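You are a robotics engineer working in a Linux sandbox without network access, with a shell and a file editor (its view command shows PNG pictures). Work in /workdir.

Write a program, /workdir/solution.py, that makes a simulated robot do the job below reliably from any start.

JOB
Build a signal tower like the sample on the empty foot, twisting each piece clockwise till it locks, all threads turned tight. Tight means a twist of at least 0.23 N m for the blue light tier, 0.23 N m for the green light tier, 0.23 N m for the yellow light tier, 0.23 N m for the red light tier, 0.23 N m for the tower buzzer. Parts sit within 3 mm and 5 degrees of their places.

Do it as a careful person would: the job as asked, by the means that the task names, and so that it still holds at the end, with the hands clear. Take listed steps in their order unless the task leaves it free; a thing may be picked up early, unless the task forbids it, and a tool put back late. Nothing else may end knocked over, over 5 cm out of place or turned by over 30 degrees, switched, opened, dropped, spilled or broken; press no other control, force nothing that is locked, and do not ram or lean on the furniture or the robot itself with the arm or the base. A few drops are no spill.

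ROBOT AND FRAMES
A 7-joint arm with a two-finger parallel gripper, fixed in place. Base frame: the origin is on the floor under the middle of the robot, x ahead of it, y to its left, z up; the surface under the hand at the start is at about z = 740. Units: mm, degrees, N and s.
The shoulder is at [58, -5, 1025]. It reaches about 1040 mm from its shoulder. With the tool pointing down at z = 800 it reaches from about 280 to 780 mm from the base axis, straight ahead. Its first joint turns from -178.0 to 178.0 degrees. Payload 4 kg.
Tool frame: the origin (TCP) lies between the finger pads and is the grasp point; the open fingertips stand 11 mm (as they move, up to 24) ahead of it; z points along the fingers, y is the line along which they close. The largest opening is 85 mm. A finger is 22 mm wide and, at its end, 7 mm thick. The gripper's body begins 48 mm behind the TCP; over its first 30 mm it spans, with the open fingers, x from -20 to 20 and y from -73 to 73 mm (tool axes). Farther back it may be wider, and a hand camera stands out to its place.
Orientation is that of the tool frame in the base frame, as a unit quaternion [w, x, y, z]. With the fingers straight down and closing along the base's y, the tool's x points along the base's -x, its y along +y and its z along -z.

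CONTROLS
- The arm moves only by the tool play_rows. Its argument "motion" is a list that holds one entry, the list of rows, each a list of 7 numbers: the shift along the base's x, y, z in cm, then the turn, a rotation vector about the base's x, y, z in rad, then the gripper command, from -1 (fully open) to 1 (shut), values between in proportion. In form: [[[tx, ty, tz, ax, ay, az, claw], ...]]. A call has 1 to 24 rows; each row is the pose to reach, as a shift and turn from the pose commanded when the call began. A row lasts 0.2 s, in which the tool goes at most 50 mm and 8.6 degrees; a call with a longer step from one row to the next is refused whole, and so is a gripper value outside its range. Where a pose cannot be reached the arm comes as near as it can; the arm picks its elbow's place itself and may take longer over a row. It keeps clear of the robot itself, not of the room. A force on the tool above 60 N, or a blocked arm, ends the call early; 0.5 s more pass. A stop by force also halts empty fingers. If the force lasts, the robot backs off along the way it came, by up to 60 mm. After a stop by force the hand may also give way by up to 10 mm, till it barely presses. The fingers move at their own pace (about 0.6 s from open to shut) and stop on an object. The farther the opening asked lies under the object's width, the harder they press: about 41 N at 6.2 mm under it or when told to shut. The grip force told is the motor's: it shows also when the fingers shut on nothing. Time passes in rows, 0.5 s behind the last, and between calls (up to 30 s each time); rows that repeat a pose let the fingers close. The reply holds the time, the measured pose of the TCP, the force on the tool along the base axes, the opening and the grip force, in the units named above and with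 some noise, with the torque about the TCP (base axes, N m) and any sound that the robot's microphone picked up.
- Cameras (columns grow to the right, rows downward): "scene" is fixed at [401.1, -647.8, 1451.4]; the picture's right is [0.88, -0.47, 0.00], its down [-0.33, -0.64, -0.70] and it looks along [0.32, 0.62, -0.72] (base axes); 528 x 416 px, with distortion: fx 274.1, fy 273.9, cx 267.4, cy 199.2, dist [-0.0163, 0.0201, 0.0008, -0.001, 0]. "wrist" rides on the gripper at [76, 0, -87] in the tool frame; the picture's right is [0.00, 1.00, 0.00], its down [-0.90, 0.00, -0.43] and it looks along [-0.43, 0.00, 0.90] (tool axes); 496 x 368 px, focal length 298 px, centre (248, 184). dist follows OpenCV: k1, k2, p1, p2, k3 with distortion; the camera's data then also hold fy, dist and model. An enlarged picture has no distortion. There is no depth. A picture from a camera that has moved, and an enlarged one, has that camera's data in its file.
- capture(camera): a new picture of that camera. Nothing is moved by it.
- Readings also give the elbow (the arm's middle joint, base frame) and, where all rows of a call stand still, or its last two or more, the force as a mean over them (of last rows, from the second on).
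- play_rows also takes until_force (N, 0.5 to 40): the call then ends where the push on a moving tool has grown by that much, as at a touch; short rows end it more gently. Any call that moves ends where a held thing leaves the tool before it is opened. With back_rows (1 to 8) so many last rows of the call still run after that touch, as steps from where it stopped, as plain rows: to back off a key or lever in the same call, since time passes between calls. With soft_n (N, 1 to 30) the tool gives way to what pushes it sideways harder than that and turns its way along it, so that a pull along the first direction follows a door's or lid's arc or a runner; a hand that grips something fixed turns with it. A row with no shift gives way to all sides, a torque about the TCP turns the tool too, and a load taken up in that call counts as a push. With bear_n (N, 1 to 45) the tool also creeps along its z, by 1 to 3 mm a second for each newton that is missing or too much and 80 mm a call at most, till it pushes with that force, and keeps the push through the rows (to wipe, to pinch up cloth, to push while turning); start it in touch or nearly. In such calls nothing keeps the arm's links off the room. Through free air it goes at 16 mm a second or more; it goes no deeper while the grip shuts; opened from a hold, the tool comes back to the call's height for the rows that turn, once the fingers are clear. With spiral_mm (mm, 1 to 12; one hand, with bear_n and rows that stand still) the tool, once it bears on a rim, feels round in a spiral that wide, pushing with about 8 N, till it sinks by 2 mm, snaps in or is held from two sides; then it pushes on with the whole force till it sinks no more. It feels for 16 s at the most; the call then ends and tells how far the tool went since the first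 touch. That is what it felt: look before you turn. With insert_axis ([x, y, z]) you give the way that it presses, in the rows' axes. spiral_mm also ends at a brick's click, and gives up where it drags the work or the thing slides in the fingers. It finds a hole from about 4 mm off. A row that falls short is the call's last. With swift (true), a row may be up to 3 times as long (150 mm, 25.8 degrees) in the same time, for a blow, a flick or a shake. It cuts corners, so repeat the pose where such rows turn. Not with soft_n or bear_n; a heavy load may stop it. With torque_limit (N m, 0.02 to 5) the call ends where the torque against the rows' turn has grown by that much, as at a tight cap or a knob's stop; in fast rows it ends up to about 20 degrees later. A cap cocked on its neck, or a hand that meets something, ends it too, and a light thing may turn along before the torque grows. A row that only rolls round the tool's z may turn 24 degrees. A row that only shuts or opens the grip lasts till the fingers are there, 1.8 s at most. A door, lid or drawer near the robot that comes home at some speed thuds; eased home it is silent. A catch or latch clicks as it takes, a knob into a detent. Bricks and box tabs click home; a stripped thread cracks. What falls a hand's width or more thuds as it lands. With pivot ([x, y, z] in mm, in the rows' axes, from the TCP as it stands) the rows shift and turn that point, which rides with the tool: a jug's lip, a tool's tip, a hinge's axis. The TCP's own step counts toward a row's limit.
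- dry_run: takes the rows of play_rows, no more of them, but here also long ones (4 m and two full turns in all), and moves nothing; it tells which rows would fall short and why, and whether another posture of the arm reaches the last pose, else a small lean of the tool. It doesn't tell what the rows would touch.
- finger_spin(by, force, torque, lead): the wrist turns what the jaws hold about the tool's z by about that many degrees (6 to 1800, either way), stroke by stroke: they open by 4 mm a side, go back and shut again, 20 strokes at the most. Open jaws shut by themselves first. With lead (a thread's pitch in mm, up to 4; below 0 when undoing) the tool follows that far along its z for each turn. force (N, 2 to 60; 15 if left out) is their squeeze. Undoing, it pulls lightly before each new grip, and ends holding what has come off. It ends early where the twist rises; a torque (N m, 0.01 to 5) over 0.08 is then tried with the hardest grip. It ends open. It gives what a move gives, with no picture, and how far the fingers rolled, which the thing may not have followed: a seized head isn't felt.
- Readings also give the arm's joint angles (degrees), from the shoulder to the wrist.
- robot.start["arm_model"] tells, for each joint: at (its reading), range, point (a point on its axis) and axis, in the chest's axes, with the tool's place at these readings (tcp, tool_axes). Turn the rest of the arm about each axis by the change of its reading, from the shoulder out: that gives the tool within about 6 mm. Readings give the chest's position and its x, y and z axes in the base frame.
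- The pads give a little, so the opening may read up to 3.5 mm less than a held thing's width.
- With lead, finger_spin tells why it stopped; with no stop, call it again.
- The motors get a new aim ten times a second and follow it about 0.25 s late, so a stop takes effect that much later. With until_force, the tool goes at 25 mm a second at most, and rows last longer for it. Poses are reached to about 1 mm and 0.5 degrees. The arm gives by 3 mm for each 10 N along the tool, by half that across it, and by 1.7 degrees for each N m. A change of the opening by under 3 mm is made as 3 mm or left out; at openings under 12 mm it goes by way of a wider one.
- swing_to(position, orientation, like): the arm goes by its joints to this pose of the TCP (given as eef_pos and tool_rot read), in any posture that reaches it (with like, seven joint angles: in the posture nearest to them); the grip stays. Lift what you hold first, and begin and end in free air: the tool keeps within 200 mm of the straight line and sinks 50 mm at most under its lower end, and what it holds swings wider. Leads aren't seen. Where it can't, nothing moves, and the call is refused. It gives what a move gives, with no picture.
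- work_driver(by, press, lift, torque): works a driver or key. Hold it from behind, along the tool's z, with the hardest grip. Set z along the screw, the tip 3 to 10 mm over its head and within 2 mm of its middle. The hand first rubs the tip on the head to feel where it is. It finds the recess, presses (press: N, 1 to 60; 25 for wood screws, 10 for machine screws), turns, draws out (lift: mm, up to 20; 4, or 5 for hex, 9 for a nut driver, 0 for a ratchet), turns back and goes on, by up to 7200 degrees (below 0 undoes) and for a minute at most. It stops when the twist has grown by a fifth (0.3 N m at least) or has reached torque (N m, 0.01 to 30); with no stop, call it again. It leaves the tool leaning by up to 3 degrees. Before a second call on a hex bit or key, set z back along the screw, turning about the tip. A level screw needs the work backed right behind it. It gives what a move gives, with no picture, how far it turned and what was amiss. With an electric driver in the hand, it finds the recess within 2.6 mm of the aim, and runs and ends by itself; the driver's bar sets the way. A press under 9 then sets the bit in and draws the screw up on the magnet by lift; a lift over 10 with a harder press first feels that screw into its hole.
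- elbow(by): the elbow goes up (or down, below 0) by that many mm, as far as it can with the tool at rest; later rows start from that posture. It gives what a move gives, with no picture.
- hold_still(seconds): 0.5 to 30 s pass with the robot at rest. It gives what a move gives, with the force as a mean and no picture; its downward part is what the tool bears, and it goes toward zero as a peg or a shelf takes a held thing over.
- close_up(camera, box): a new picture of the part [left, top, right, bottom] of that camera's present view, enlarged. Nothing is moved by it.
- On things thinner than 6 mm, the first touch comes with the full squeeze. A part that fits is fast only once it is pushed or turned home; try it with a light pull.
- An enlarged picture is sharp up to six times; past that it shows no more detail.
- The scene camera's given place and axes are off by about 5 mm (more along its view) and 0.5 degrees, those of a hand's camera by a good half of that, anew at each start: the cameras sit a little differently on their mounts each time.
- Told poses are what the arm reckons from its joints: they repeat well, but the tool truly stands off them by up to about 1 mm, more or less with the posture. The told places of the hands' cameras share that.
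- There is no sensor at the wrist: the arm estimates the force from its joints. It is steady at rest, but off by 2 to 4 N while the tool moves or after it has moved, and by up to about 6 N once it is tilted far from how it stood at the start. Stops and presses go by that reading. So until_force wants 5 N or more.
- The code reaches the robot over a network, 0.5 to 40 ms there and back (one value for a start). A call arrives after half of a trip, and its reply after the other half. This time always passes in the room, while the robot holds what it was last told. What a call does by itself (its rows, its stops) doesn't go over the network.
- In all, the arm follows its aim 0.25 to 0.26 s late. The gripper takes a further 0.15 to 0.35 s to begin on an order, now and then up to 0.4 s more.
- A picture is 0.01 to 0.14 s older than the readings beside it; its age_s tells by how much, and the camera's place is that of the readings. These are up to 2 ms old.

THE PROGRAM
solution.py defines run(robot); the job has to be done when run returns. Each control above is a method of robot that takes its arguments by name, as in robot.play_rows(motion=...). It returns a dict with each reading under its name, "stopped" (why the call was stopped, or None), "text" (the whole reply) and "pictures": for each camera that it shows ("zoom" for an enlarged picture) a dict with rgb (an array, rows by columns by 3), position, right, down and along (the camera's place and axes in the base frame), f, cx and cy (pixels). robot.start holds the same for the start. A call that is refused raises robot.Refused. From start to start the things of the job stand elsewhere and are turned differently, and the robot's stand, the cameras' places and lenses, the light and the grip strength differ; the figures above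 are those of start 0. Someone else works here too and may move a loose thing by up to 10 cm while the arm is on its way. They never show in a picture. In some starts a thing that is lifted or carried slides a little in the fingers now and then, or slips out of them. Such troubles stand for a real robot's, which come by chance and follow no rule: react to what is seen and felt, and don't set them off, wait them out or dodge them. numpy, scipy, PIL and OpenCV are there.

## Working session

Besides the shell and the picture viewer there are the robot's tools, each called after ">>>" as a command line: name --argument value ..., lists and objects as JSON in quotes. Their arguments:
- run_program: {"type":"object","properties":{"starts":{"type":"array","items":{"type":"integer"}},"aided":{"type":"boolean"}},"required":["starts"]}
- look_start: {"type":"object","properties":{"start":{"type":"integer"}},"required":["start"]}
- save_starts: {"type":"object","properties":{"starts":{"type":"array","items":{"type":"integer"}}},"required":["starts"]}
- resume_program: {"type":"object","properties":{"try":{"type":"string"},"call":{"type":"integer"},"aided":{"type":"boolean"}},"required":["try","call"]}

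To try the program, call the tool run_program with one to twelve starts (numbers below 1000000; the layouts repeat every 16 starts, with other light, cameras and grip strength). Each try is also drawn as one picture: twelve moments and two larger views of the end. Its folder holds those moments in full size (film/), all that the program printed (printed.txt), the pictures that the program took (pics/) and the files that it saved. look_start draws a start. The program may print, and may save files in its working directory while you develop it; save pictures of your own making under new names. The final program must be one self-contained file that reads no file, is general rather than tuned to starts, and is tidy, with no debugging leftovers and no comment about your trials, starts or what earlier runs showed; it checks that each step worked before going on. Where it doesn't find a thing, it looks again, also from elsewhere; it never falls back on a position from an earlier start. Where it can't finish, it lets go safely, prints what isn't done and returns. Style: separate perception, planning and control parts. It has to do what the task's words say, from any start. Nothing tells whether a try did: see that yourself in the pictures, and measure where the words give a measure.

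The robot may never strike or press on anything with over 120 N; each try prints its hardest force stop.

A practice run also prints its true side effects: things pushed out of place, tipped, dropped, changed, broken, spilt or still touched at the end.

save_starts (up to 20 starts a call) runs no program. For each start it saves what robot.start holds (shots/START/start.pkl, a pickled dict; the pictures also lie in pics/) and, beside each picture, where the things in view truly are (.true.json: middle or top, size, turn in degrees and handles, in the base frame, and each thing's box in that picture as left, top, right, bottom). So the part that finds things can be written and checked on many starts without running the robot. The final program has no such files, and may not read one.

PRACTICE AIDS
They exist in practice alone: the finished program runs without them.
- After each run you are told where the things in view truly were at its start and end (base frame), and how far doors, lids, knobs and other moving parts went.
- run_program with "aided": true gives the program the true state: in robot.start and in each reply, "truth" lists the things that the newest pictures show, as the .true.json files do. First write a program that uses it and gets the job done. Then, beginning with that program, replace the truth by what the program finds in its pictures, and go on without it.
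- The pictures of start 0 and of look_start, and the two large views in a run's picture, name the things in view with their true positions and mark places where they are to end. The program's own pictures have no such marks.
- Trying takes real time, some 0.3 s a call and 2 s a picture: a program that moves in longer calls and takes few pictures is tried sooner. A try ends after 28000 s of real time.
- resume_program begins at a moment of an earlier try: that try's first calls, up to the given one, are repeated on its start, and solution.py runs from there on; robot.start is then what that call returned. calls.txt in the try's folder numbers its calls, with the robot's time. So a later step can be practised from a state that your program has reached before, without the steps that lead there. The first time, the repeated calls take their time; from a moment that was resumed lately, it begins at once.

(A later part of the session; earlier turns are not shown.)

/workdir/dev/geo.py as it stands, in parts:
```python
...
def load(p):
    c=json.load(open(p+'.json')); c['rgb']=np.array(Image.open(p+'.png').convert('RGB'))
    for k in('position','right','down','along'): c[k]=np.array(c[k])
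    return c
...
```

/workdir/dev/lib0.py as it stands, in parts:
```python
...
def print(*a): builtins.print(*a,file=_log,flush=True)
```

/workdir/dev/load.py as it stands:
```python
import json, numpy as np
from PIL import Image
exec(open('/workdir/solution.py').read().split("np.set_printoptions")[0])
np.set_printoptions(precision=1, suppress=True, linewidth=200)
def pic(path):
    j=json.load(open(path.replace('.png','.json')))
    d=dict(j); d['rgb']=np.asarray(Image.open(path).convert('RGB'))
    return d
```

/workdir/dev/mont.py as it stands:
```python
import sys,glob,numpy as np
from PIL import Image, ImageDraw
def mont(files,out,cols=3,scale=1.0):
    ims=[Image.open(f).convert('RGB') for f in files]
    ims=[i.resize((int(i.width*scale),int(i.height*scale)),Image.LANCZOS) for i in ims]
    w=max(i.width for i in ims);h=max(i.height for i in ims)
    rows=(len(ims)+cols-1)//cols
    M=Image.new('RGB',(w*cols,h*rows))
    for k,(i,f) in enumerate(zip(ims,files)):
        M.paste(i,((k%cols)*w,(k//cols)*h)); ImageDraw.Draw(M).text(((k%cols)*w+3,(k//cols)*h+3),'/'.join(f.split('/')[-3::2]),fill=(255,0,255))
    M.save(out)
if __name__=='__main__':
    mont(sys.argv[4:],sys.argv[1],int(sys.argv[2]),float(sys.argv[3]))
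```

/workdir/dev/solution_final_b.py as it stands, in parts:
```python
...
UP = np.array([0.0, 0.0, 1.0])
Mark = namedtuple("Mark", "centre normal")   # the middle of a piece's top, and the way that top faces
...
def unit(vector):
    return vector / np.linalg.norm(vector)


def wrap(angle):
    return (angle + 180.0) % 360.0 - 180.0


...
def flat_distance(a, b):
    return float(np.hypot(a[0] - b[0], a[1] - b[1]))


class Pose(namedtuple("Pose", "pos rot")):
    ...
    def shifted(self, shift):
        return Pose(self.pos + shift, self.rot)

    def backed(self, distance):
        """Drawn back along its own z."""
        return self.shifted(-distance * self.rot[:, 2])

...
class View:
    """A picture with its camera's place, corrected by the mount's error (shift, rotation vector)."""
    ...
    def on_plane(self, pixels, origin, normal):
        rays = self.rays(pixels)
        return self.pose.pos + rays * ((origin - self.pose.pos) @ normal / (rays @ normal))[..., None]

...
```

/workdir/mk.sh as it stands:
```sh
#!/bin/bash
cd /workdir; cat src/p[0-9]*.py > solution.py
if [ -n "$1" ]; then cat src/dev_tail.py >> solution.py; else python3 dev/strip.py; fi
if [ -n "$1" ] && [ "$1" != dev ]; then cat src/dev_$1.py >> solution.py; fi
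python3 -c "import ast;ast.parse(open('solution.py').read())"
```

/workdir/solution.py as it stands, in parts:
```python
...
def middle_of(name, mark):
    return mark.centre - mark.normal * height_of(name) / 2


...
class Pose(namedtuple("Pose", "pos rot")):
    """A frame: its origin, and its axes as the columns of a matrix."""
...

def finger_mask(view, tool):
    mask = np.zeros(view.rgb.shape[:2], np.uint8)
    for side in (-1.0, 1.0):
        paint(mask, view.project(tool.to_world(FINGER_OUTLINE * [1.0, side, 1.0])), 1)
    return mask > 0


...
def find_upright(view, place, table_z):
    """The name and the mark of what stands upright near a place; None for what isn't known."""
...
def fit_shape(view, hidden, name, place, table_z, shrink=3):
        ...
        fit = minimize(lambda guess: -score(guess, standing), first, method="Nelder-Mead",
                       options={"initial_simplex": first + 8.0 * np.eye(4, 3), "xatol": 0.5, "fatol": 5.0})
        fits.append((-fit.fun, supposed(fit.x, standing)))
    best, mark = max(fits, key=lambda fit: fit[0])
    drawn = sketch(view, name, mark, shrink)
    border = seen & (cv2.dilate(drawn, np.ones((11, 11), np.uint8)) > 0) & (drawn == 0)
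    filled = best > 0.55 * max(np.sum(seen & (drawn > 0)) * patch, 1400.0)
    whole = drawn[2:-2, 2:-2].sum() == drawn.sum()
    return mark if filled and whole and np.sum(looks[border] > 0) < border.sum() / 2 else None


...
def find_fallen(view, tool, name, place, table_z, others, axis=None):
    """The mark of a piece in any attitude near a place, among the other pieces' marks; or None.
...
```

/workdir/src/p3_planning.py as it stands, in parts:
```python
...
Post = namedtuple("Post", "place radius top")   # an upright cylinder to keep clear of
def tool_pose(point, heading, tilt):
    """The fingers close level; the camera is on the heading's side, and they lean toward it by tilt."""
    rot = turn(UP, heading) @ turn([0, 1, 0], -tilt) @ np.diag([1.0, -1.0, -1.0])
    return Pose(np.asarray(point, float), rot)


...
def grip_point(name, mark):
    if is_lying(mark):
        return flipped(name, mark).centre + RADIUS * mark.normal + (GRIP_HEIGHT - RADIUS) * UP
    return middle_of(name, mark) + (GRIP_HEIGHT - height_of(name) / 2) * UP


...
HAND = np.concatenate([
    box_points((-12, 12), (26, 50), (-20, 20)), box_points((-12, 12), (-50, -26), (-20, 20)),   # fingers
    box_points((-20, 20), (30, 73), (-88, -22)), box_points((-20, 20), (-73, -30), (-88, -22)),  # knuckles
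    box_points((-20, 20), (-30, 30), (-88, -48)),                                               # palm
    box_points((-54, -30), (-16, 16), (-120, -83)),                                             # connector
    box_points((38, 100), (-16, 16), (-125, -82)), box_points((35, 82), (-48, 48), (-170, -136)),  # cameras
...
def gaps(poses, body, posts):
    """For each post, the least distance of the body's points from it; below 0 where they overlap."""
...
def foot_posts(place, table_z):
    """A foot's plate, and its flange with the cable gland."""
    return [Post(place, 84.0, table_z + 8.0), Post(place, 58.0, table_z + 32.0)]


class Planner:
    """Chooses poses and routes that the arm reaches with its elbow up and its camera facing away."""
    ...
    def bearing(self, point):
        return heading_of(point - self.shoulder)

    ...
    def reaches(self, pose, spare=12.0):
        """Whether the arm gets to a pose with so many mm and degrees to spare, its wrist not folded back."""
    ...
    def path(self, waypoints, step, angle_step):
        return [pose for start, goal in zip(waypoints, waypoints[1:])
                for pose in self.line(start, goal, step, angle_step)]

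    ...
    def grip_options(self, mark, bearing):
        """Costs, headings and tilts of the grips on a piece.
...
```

```bash
cd /workdir && sed -n '/DROP green/,$p' runs/030_start207/log.txt | cut -c1-190 | head -70; echo; tail -n +48 runs/030_start207/joints.txt | cut -c1-170 | head -50
```

```text
DROP green
      truth 98 gre (754, -84, 826, -45, 14)
      truth 99 gre (895, -115, 765, 118, 90)
TROUBLE green dropped for practice
lump [ 625.2 -336.6  765.5] other (array([ 629.1, -328.3,  784.5]), array([0., 0., 1.]))
lump [ 889.3 -119.   765.5] green (array([ 878. , -126.5,  765.5]), array([-0.9, -0.5,  0. ]))
lump [ 885.3 -275.   765.5] None None
grip green [ 894.7 -117.6  769.5] [-0.9 -0.5  0. ] 46 42 -36.0
TROUBLE green the arm fell short
grip green [ 894.7 -117.6  769.5] [-0.9 -0.5  0. ] 46 42 -36.0
TROUBLE green the arm fell short
grip green [ 894.7 -117.6  769.5] [-0.9 -0.5  0. ] 46 42 -36.0
TROUBLE green the arm fell short
grip green [ 894.7 -117.6  769.5] [-0.9 -0.5  0. ] 46 42 -36.0
   !! 113 play_rows [842.9, -140.1, 830.1] 74.1 stopped in row 3: the force on the tool passed its limit at 65 N (the readings are from after the stop); the commanded pose is now the measure
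TROUBLE green stopped in row 3: the force on the tool passed its limit at 65 N (the readings are from after the stop); the commanded pose is now the measured one
grip green [ 894.7 -117.6  769.5] [-0.9 -0.5  0. ] 46 42 -36.0
TROUBLE green the arm fell short
grip green [ 894.7 -117.6  769.5] [-0.9 -0.5  0. ] 46 42 -36.0
TROUBLE green the arm fell short
grip green [ 894.7 -117.6  769.5] [-0.9 -0.5  0. ] 46 42 -36.0
TROUBLE green the arm fell short
grip green [ 894.7 -117.6  769.5] [-0.9 -0.5  0. ] 46 42 -36.0
   !! 117 play_rows [843.0, -141.3, 824.7] 74.1 stopped in row 3: the force on the tool passed its limit at 64 N (the readings are from after the stop); the commanded pose is now the measure
TROUBLE green stopped in row 3: the force on the tool passed its limit at 64 N (the readings are from after the stop); the commanded pose is now the measured one
grip green [ 894.7 -117.6  769.5] [-0.9 -0.5  0. ] 46 42 -36.0
TROUBLE green the arm fell short
grip green [ 894.7 -117.6  769.5] [-0.9 -0.5  0. ] 46 42 -36.0
TROUBLE green the arm fell short
grip green [ 894.7 -117.6  769.5] [-0.9 -0.5  0. ] 46 42 -36.0
TROUBLE green the arm fell short
grip green [ 894.7 -117.6  769.5] [-0.9 -0.5  0. ] 46 42 -36.0
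   !! 121 play_rows [843.5, -140.6, 822.7] 74.1 stopped in row 4: the arm was blocked (hand on something outside); the commanded pose is now the measured one []
TROUBLE green stopped in row 4: the arm was blocked (hand on something outside); the commanded pose is now the measured one
grip green [ 894.7 -117.6  769.5] [-0.9 -0.5  0. ] 46 42 -36.0
TROUBLE green the arm fell short
grip green [ 894.7 -117.6  769.5] [-0.9 -0.5  0. ] 46 42 -36.0
TROUBLE green the arm fell short
grip green [ 894.7 -117.6  769.5] [-0.9 -0.5  0. ] 46 42 -36.0
TROUBLE green the arm fell short
grip green [ 894.7 -117.6  769.5] [-0.9 -0.5  0. ] 46 42 -36.0
TROUBLE green the arm fell short
grip green [ 894.7 -117.6  769.5] [-0.9 -0.5  0. ] 46 42 -36.0
   !! 126 play_rows [843.4, -141.0, 820.0] 74.1 stopped in row 4: the arm was blocked (hand on something outside); the commanded pose is now the measured one []
TROUBLE green stopped in row 4: the arm was blocked (hand on something outside); the commanded pose is now the measured one
grip green [ 894.7 -117.6  769.5] [-0.9 -0.5  0. ] 46 42 -36.0
TROUBLE green the arm fell short
grip green [ 894.7 -117.6  769.5] [-0.9 -0.5  0. ] 46 42 -36.0
TROUBLE green the arm fell short
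grip green [ 894.7 -117.6  769.5] [-0.9 -0.5  0. ] 46 42 -36.0
TROUBLE green the arm fell short
grip green [ 894.7 -117.6  769.5] [-0.9 -0.5  0. ] 46 42 -36.0
TROUBLE green the arm fell short
grip green [ 894.7 -117.6  769.5] [-0.9 -0.5  0. ] 46 42 -36.0
   !! 131 play_rows [844.3, -140.6, 821.0] 74.1 stopped in row 4: the arm was blocked (hand on something outside); the commanded pose is now the measured one []
TROUBLE green stopped in row 4: the arm was blocked (hand on something outside); the commanded pose is now the measured one
grip green [ 894.7 -117.6  769.5] [-0.9 -0.5  0. ] 46 42 -36.0
TROUBLE green the arm fell short
grip force 44.9 calls 133

75 play_rows 649.1 -79.8 813.2 0.031 0.875 -0.481 0.05 3.4 49.2 15.7 76.8 -8.2 51.4 -46.0 378.9 13.0 1297.9
76 play_rows 649.1 -79.8 813.2 0.031 0.871 -0.487 0.048 3.5 49.3 16.0 76.7 -8.4 51.6 -46.8 379.9 13.9 1298.0
77 play_rows 649.1 -79.7 813.2 0.032 0.87 -0.49 0.049 3.6 49.3 16.1 76.7 -8.4 51.6 -47.1 380.1 15.0 1298.1
78 play_rows 649.1 -79.7 813.2 0.032 0.87 -0.49 0.049 3.7 49.3 16.1 76.7 -8.4 51.6 -47.2 380.1 15.0 1298.1
83 play_rows 649.1 -79.7 813.1 0.032 0.87 -0.49 0.049 3.7 49.3 16.1 76.6 -8.4 51.6 -47.2 380.1 15.0 1298.1
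87 play_rows 649.1 -79.7 813.2 0.032 0.87 -0.49 0.049 3.7 49.3 16.1 76.6 -8.4 51.6 -47.2 380.1 15.0 1298.1
88 play_rows 646.5 -76.6 854.3 0.032 0.863 -0.502 0.049 4.6 46.0 17.2 75.1 -8.0 56.7 -49.0 364.0 19.0 1316.2
89 play_rows 649.7 -79.6 887.9 0.0 0.994 0.105 -0.001 -9.7 46.4 -3.9 65.7 3.1 68.0 17.9 359.2 -56.0 1315.0
91 play_rows 851.9 -38.1 834.4 0.06 0.936 -0.282 0.201 7.2 65.8 15.9 39.8 -0.3 55.5 -36.6 442.0 43.0 1196.0
93 play_rows 862.6 -44.4 809.4 0.061 0.936 -0.284 0.199 6.1 69.6 15.7 35.6 -0.7 55.9 -36.6 452.9 36.1 1169.8
95 play_rows 879.1 -54.3 770.7 0.061 0.936 -0.284 0.199 4.3 76.2 15.6 27.4 -1.2 57.3 -36.5 468.1 25.0 1123.9
96 play_rows 878.6 -54.0 770.4 0.061 0.936 -0.285 0.199 4.4 76.1 15.6 27.7 -1.2 57.2 -36.5 468.1 25.0 1123.9
98 play_rows 754.5 -84.0 834.7 0.083 0.917 -0.252 0.297 14.6 49.7 23.8 86.6 5.4 15.6 -39.0 373.9 75.0 1294.9
99 play_rows 754.6 -84.2 835.2 0.082 0.919 -0.247 0.297 14.2 49.5 23.4 86.8 5.5 15.3 -38.5 373.0 73.0 1295.9
100 play_rows 754.6 -84.2 835.2 0.082 0.919 -0.247 0.297 14.2 49.5 23.4 86.8 5.5 15.3 -38.5 373.0 73.0 1295.9
101 play_rows 754.6 -84.2 835.2 0.082 0.919 -0.247 0.297 14.2 49.5 23.4 86.8 5.5 15.3 -38.5 373.0 73.0 1295.9
102 play_rows 734.2 -72.6 867.8 0.082 0.919 -0.247 0.297 17.0 44.6 25.1 90.4 6.0 17.0 -38.8 345.9 80.8 1322.3
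103 play_rows 703.3 -69.1 1038.6 0.005 0.997 -0.059 0.053 -5.9 45.6 0.6 39.3 -0.2 88.9 -0.4 359.2 -36.3 1319.1
106 play_rows 597.1 -57.5 1130.6 0.02 0.923 -0.046 0.382 -7.9 3.0 -1.4 104.7 -0.7 27.3 1.2 81.0 -8.1 1445.0
110 play_rows 846.6 -138.5 828.5 -0.068 0.905 0.215 0.361 -33.7 66.2 -32.0 59.9 -7.0 28.2 59.5 375.1 -218.1 1197.9
111 play_rows 843.6 -139.5 830.7 -0.088 0.909 0.223 0.342 -33.4 67.1 -31.6 55.4 -6.8 35.0 59.0 378.9 -218.2 1192.0
112 play_rows 840.6 -140.4 831.3 -0.1 0.909 0.237 0.329 -33.1 68.0 -31.5 51.8 -6.5 40.1 59.7 382.0 -218.0 1185.9
113 play_rows 842.9 -140.1 830.1 -0.093 0.907 0.227 0.341 -33.6 67.6 -31.9 54.4 -7.1 36.3 59.8 379.1 -219.0 1189.0
114 play_rows 845.1 -141.5 826.6 -0.076 0.909 0.219 0.347 -33.2 66.7 -31.1 57.1 -6.7 32.2 58.8 379.1 -215.9 1194.2
115 play_rows 843.9 -141.7 828.2 -0.09 0.908 0.223 0.343 -33.6 67.5 -31.8 54.9 -7.0 35.3 59.5 379.0 -220.0 1189.2
116 play_rows 842.5 -141.4 828.7 -0.097 0.908 0.228 0.338 -33.5 68.0 -31.8 53.4 -7.0 37.6 59.8 381.1 -219.8 1186.0
117 play_rows 843.0 -141.3 824.7 -0.091 0.909 0.226 0.339 -33.6 67.6 -31.7 55.0 -6.8 35.6 59.6 379.9 -220.0 1188.1
118 play_rows 845.4 -141.2 823.9 -0.082 0.907 0.218 0.35 -33.8 67.3 -32.0 57.1 -7.0 32.1 59.7 377.9 -221.0 1189.9
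119 play_rows 845.1 -141.5 824.2 -0.083 0.909 0.218 0.345 -33.4 67.4 -31.5 56.2 -6.9 33.2 59.1 380.1 -218.1 1190.1
120 play_rows 841.9 -141.4 825.7 -0.1 0.909 0.23 0.334 -33.5 68.4 -31.9 52.8 -6.8 38.4 59.9 381.9 -220.0 1183.0
121 play_rows 843.5 -140.6 822.7 -0.094 0.909 0.222 0.34 -33.7 67.9 -31.9 55.0 -7.0 35.3 59.5 379.9 -220.9 1187.0
122 play_rows 845.2 -141.5 821.7 -0.083 0.908 0.219 0.348 -33.7 67.6 -31.9 56.8 -7.0 32.4 59.7 379.0 -219.9 1189.0
123 play_rows 845.5 -141.5 821.7 -0.081 0.909 0.216 0.347 -33.5 67.5 -31.6 56.7 -6.9 32.2 59.1 379.9 -219.0 1188.9
124 play_rows 842.2 -141.6 822.9 -0.098 0.909 0.228 0.334 -33.3 68.4 -31.7 53.0 -6.7 37.8 59.6 382.1 -219.9 1182.8
125 play_rows 842.6 -140.8 823.1 -0.101 0.908 0.226 0.337 -33.6 68.6 -32.1 53.2 -7.1 37.6 60.0 381.8 -221.0 1182.1
126 play_rows 843.4 -141.0 820.0 -0.091 0.911 0.215 0.339 -33.5 67.8 -31.5 55.6 -7.1 34.4 58.7 380.1 -219.1 1186.9
127 play_rows 844.3 -141.6 820.0 -0.089 0.907 0.222 0.346 -34.0 68.1 -32.4 55.8 -7.0 33.8 60.3 379.0 -223.2 1185.1
128 play_rows 845.7 -141.9 819.6 -0.082 0.908 0.215 0.35 -33.8 67.8 -32.0 57.1 -7.1 31.6 59.6 379.0 -221.0 1187.0
129 play_rows 842.2 -141.6 821.0 -0.097 0.911 0.226 0.331 -33.1 68.5 -31.4 52.8 -6.6 38.0 59.1 383.8 -217.8 1181.9
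130 play_rows 842.6 -140.9 821.3 -0.101 0.909 0.225 0.337 -33.6 68.7 -32.0 53.3 -7.0 37.3 59.8 382.1 -220.7 1180.9
131 play_rows 844.3 -140.6 821.0 -0.093 0.91 0.213 0.343 -33.7 67.8 -31.9 55.7 -7.2 34.2 58.9 379.8 -221.1 1187.1
132 play_rows 844.1 -142.2 818.1 -0.084 0.908 0.224 0.343 -33.6 68.0 -31.8 55.9 -6.6 33.5 59.9 379.9 -220.9 1184.9
133 play_rows 500.9 -75.8 1102.1 0.003 0.982 -0.074 0.172 -19.2 4.8 -8.5 94.6 -1.4 61.0 2.7 90.0 -15.9 1443.9
```

View /workdir/runs/030_start207/film.png

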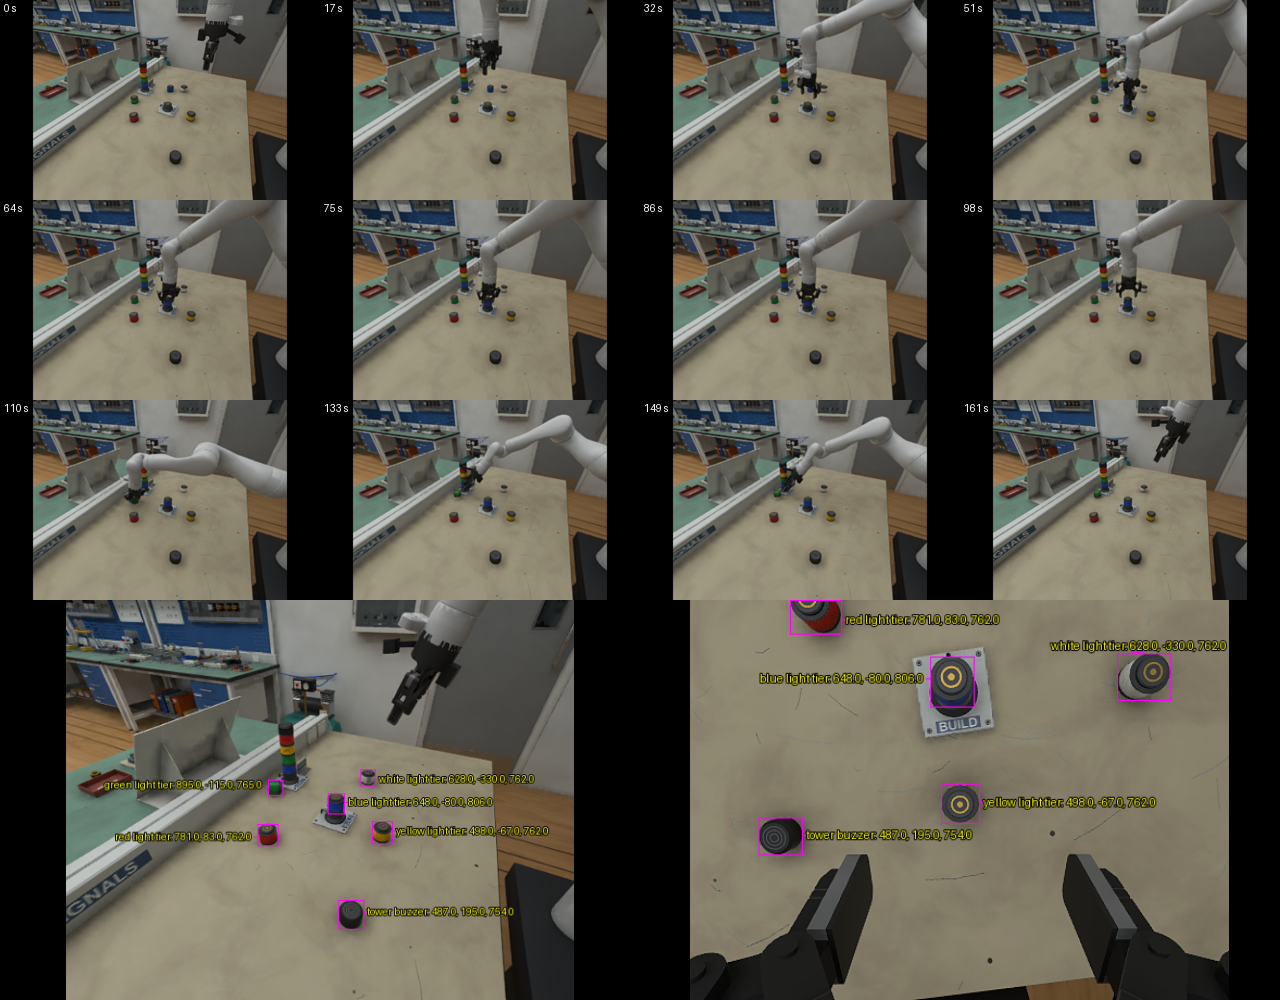

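```bash
cd /workdir && sed -n '/DROP green/,$p' runs/030_start217/log.txt | cut -c1-150 | head -24; echo ------; sed -n '/DROP green/,/^twist green/p' runs/030_start210/log.txt | cut -c1-150 | grep -v "^lump" | head -75; grep -E "^(hint|\{)" runs/030_start207/log.txt | cut -c1-400
```

```text
DROP green
      truth 180 gre (501, 281, 842, 15, 36)
      truth 181 gre (499, 282, 773, 13, 46)
TROUBLE green dropped for practice
lump [503.4 279.3 765.5] None None
lump [504.9 280.1 765.5] None None
lump [962.9 132.1 765.5] None None
lump [191.7 455.4 765.5] None None
lump [506.5 279.1 765.5] other (array([489.5, 291.2, 784.5]), array([0., 0., 1.]))
lump [  8.5 533.1 765.5] None None
lump [501.5 274.9 765.5] None None
lump [629.5 -85.1 765.5] other (array([627.9, -80.6, 784.5]), array([0., 0., 1.]))
lump [883.8 -23.6 765.5] None None
lump [ 963.8 -187.6  765.5] None None
lump [734.6 221.3 765.5] None None
lump [966.6   1.3 765.5] None None
lump [882.6 -46.7 765.5] None None
lump [ 962.6 -194.7  765.5] None None
lump [500.3 255.6 765.5] None None
lump [502.6 279.8 765.5] None None
lump [166.7 519.9 765.5] None None
lump [166.7 471.9 765.5] None None
lump [-117.3  455.9  765.5] None None
lump [170.2 509.7 765.5] None None
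------
DROP green
      truth 86 gre (718, -16, 828, 15, 47)
      truth 87 gre (678, 7, 767, 79, 159)
TROUBLE green dropped for practice
grip green [677.5   1.6 769.2] [-0. -0. -1.] -75 0 1.0
replan [659.4  -8.4 765.2] [-0.5 -0.8  0. ]
grip green [669.8   7.5 769.2] [-0.5 -0.8  0. ] -34 0 -17.0
replan [676.6   3.6 740.2] [-0. -0. -1.]
grip green [676.6   3.6 769.2] [-0. -0. -1.] -75 0 1.0
replan [658.9  -8.4 765.2] [-0.5 -0.8  0. ]
grip green [669.    7.7 769.2] [-0.5 -0.8  0. ] -33 0 -18.0
replan [676.6   3.3 740.2] [-0. -0. -1.]
grip green [676.6   3.3 769.2] [-0. -0. -1.] -75 0 1.0
replan [660.9  -9.6 765.2] [-0.5 -0.9  0. ]
grip green [669.9   7.1 769.2] [-0.5 -0.9  0. ] 67 12 -20.0
replan [678.4   2.7 740.2] [-0. -0. -1.]
grip green [678.4   2.7 769.2] [-0. -0. -1.] -60 0 1.0
replan [690.7  -7.1 765.2] [ 0.6 -0.8  0. ]
grip green [678.6   7.5 769.2] [ 0.6 -0.8  0. ] -51 0 -1.0
replan [676.4   3.8 740.2] [-0. -0. -1.]
TROUBLE green it can't be gripped
grip green [676.4   3.8 769.2] [-0. -0. -1.] -75 0 1.0
replan [661.  -10.  765.2] [-0.5 -0.9  0. ]
grip green [670.4   6.5 769.2] [-0.5 -0.9  0. ] -30 0 -18.0
replan [676.8   2.9 740.2] [-0. -0. -1.]
grip green [676.8   2.9 769.2] [-0. -0. -1.] -75 0 1.0
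replan [659.4  -8.6 765.2] [-0.5 -0.9  0. ]
grip green [669.4   7.6 769.2] [-0.5 -0.9  0. ] -32 0 -18.0
replan [676.5   3.1 740.2] [-0. -0. -1.]
grip green [676.5   3.1 769.2] [-0. -0. -1.] -75 0 1.0
replan [659.7  -8.7 765.2] [-0.5 -0.8  0. ]
grip green [669.7   7.5 769.2] [-0.5 -0.8  0. ] -33 0 -18.0
replan [676.3   3.3 740.2] [-0. -0. -1.]
grip green [676.3   3.3 769.2] [-0. -0. -1.] -75 0 1.0
replan [659.7  -8.5 765.2] [-0.5 -0.8  0. ]
grip green [669.9   7.5 769.2] [-0.5 -0.8  0. ] -33 0 -17.0
replan [676.7   3.3 740.2] [-0. -0. -1.]
TROUBLE green it can't be gripped
grip green [676.7   3.3 769.2] [-0. -0. -1.] -75 0 1.0
replan [660.   -9.2 765.2] [-0.5 -0.9  0. ]
grip green [669.2   7.4 769.2] [-0.5 -0.9  0. ] -30 0 -20.0
replan [676.8   3.9 740.2] [-0. -0. -1.]
grip green [676.8   3.9 769.2] [-0. -0. -1.] -60 0 1.0
replan [698.9   3.6 765.2] [ 0.9 -0.3  0. ]
grip green [681.   10.1 769.2] [ 0.9 -0.3  0. ] -21 0 -18.0
replan [677.    3.8 740.2] [-0. -0. -1.]
grip green [677.    3.8 769.2] [-0. -0. -1.] -60 0 1.0
replan [698.8   4.3 765.2] [ 0.9 -0.3  0. ]
grip green [680.8  10.4 769.2] [ 0.9 -0.3  0. ] -20 0 -19.0
replan [676.7   3.7 740.2] [-0. -0. -1.]
grip green [676.7   3.7 769.2] [-0. -0. -1.] -75 0 1.0
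replan [660.8  -9.4 765.2] [-0.5 -0.9  0. ]
grip green [669.8   7.4 769.2] [-0.5 -0.9  0. ] 67 12 -20.0
replan [678.    3.9 740.2] [-0. -0. -1.]
TROUBLE green it can't be gripped
grip green [678.    3.9 769.2] [-0. -0. -1.] -60 0 1.0
replan [688.8  -7.6 765.2] [ 0.6 -0.8  0. ]
grip green [677.3   7.5 769.2] [ 0.6 -0.8  0. ] -53 0 -1.0
replan [698.6  11.  765.2] [ 1. -0.  0.]
grip green [679.6  11.7 769.2] [ 1. -0.  0.] 87 0 -12.0
      truth 153 gre (681, 6, 766, 77, 161)
put down green [499.4 -31.  765.2] [-0. -1.  0.] 0 0
      truth 154 gre (499, -13, 827, -13, 161)
      truth 155 gre (499, -11, 766, -13, 161)
   touch 6.2
      truth 156 gre (509, -11, 762, -12, 180)
grip green [499.8 -12.  769.2] [-0. -1.  0.] -70 -30 32.0
replan [509.2  -9.  740.2] [-0. -0. -1.]
grip green [509.2  -9.  769.2] [-0. -0. -1.] 0 -30 19.0
put down green [497.8 -48.4 765.2] [0.2 1.  0. ] 122 60
      truth 166 gre (498, -61, 828, 31, 104)
      truth 167 gre (494, -71, 827, -10, 90)
      truth 168 gre (494, -71, 765, -9, 90)
   touch 3.9
grip green [494.9 -67.1 769.2] [0.2 1.  0. ] 70 -30 24.0
hint (array([ 899.9, -216. ,  784. ]), ['blue', 'green', 'yellow', 'red'])
{'blue': [717.0, -287.0, 784.0], 'green': [876.0, -54.0, 784.0], 'red': [779.0, 83.0, 784.0], 'yellow': [495.0, -68.0, 784.0], 'buzzer': [485.0, 194.0, 769.0]} [array([ 882. , -285.1,  765. ]), array([963.9, -69.6, 765. ])] [ 890.2 -202.1  784. ] ['blue', 'green', 'yellow', 'red', 'buzzer']
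```

```bash
cd /workdir && ./mk.sh && ls shots | head -3 && cat > /tmp/t.py <<'EOF'
exec(open('/workdir/dev/load.py').read())
import pickle,glob,os
start=pickle.load(open(sorted(glob.glob('/workdir/shots/*/start.pkl'))[0],'rb'))
P=Planner(start); tz=740.5
mark=Mark(np.array([878.,-126.5,765.5]),unit(np.array([-0.88,-0.47,0])))
neck=np.array([648.,-80,828]); sample=np.array([890.2,-202.1,784])
posts=[Post(neck,27,828),*foot_posts(neck,tz),Post(sample,37,971),*foot_posts(sample,tz),Post(np.array([779,83,0.]),25,784),Post(np.array([882,-285,0.]),30,784),Post(np.array([963.9,-69.6,0.]),30,784)]
pt=grip_point('green',mark)
for cost,h,t in P.grip_options(mark,P.bearing(pt)):
    pose=tool_pose(pt,h,t); poses=[pose,pose.backed(35),pose.backed(70),pose.shifted(40*UP)]
    r=[P.reaches(p) for p in poses]
    if r[0] or t==48: print(cost,round(wrap(h)),t,r,gaps(poses,HAND,posts),gaps(poses[1:3],HAND,posts).min().round())
fs=[]
for f in sorted(glob.glob('/workdir/runs/030_start217/pics/*zoom.png')):
    n=int(os.path.basename(f)[:3])
    if not 182<n<225: continue
    v=View(pic(f)); c=v.on_plane(v.size/2,UP*765,UP)
    if flat_distance(c,(499,282))<40: fs.append(f)
print(fs); open('/tmp/fs','w').write(' '.join(fs))
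EOF
python3 /tmp/t.py && python3 dev/mont.py /tmp/m.png 3 0.7 $(cat /tmp/fs)
```

```text
0
1
10
45.0 28 36 [True, True, True, True] [ 50.   50.   50.  -36.4  -2.2 -12.1  50.   50.   34.2] -36.0
45.0 28 42 [True, True, True, True] [ 50.   50.   50.  -36.4  -1.9 -11.   50.   50.   33.4] -35.0
45.0 -152 48 [False, False, False, False] [ 50.   50.   50.   -6.3  -1.3 -16.4  50.   50.    0.9] 7.0
45.0 28 48 [True, True, True, True] [ 50.   50.   50.  -36.4  -1.3 -11.9  50.   46.4  32.8] -36.0
75.0 -62 48 [False, True, True, False] [50.  50.  50.  12.9 -1.3 -7.5 50.  50.  -7.4] 4.0
75.0 118 48 [False, False, False, False] [ 50.   50.   50.  -33.9  -1.3  -3.1  50.   45.6   0.2] -34.0
['/workdir/runs/030_start217/pics/202_zoom.png', '/workdir/runs/030_start217/pics/205_zoom.png', '/workdir/runs/030_start217/pics/208_zoom.png', '/workdir/runs/030_start217/pics/217_zoom.png', '/workdir/runs/030_start217/pics/221_zoom.png']
```

View /tmp/m.png

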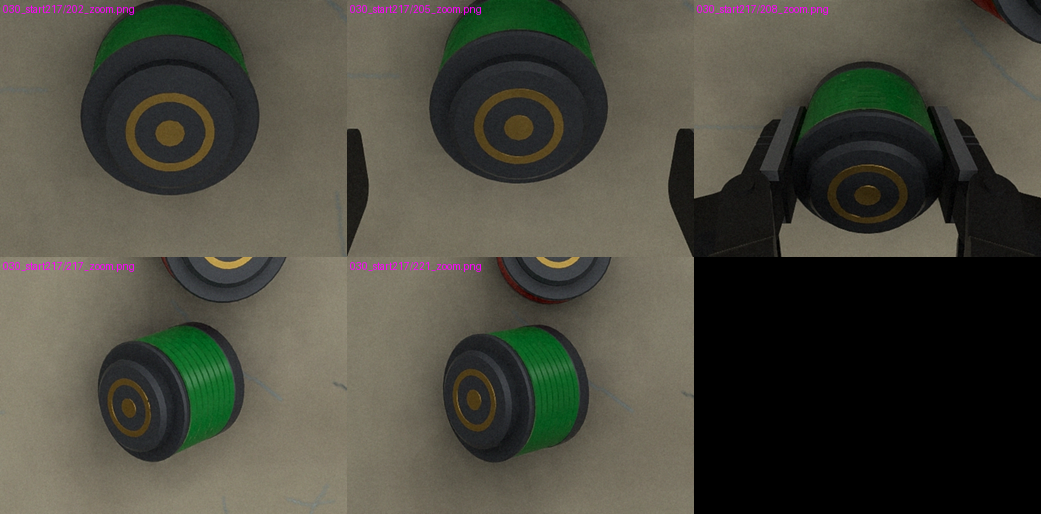

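```bash
cd /workdir && cat > /tmp/t.py <<'EOF'
src=open('/workdir/dev/load.py').read()
exec(src)
code=open('/workdir/solution.py').read().replace("    return mark if filled and whole","    print('   fit',round(best),round(np.sum(seen & (drawn > 0)) * patch),whole,np.sum(looks[border] > 0)/border.sum(),middle_of(name,mark),mark.normal)\n    return mark if filled and whole")
exec(code)
import glob,os
others={'red':Mark(np.array([562.,300,784.5]),UP)}
for f in sorted(glob.glob('/workdir/runs/030_start217/pics/*zoom.png')):
    n=int(os.path.basename(f)[:3])
    if not 212<n<290: continue
    v=View(pic(f)); c=v.on_plane(v.size/2,UP*765,UP)
    if flat_distance(c,(499,282))<30:
        tool=Pose(v.pose.pos+[0,0,5000],np.eye(3))
        globals()['finger_mask']=lambda view,tool: np.zeros(view.rgb.shape[:2],bool)
        print(n,c,find_upright(v,c,740.5)); print('  ->',find_fallen(v,tool,'green',c,740.5,others))
EOF
python3 /tmp/t.py; cat dev/t_fallen2.py | head -60
```

```text
217 [507.7 278.4 765. ] (None, None)
   fit 1442 2576 True 0.19506889050036258 [511.5 273.6 765.5] [ 0.8 -0.5  0. ]
  -> Mark(centre=array([530. , 261.7, 765.5]), normal=array([ 0.8, -0.5,  0. ]))
221 [504.5 275.  765. ] (None, None)
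   fit 1524 2851 True 0.17954220314735336 [507.8 270.7 765.5] [ 0.8 -0.7  0. ]
  -> None
228 [514.1 274.2 765. ] ('other', Mark(centre=array([496.2, 288.6, 784.5]), normal=array([0., 0., 1.])))
   fit 1157 3774 True 0.08818897637795275 [511.4 275.  762.5] [0. 0. 1.]
  -> None
232 [504.1 275.1 765. ] (None, None)
   fit 1686 3247 True 0.1958981612446959 [510.6 274.3 765.5] [ 0.7 -0.8  0. ]
  -> None
250 [507.1 277.2 765. ] (None, None)
   fit 1285 2527 True 0.18159203980099503 [511.2 272.9 765.5] [ 0.7 -0.7  0. ]
  -> None
281 [513.6 278.2 765. ] ('other', Mark(centre=array([497.4, 288.6, 784.5]), normal=array([0., 0., 1.])))
   fit 1118 4162 True 0.06818181818181818 [512.1 274.8 762.5] [0. 0. 1.]
  -> None
exec(open('/workdir/dev/load.py').read())
import glob,re,time,sys,pickle
from multiprocessing import Pool
s=pickle.load(open('/workdir/shots/0/start.pkl','rb'))
w,x,y,z=s['tool_rot']; t0=Pose(np.array(s['eef_pos']),Rotation.from_quat([x,y,z,w]).as_matrix())
L=View(s['pictures']['wrist']); on=Pose(t0.to_local(L.told.pos),t0.rot.T@L.told.rot)
def job(a):
    f,name,mid,head,mount,tz=a
    v=View(pic(f),mount); rot=v.told.rot@on.rot.T; tool=Pose(v.told.pos-rot@on.pos,rot)
    t=time.time(); m=find_fallen(v,tool,name,np.array(mid)+[3,-3,0],tz,{})
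    true=resting(name,np.array(mid,float),level(head),tz)
    if m is None: return f[-26:],'None'
    return f[-26:],'slant %3d  dxy %s  angle %4d  t %.1f'%(slant(v,true),(middle_of(name,m)-mid)[:2].round(1),angle_between(m.normal,true.normal),time.time()-t)
jobs=[]
for run,mid,head,n in (('021_start22',(454,191,765),-64,24),('021_start23',(358,-523,765),-150,24),('021_start25',(608,400,765),-140,6)):
    log=open(f'/workdir/runs/{run}/log.txt').read()
    nums=[float(x) for x in re.findall(r'-?\d+\.\d*',re.search(r'^mount.*',log,re.M).group())]
    mount=np.r_[nums[:3],np.radians(nums[3:6])]
    for f in sorted(glob.glob(f'/workdir/runs/{run}/pics/*zoom.png'))[-n-60:-60 if n>6 else None][:n] if n>6 else sorted(glob.glob(f'/workdir/runs/{run}/pics/*zoom.png'))[-n:]:
        jobs.append((f,'buzzer',mid,head,mount,nums[8]-50))
    for f in sorted(glob.glob(f'/workdir/runs/{run}/pics/*zoom.png'))[-10:]: jobs.append((f,'buzzer',mid,head,mount,nums[8]-50))
with Pool(6) as p:
    for r in p.map(job,jobs): print(*r)
```

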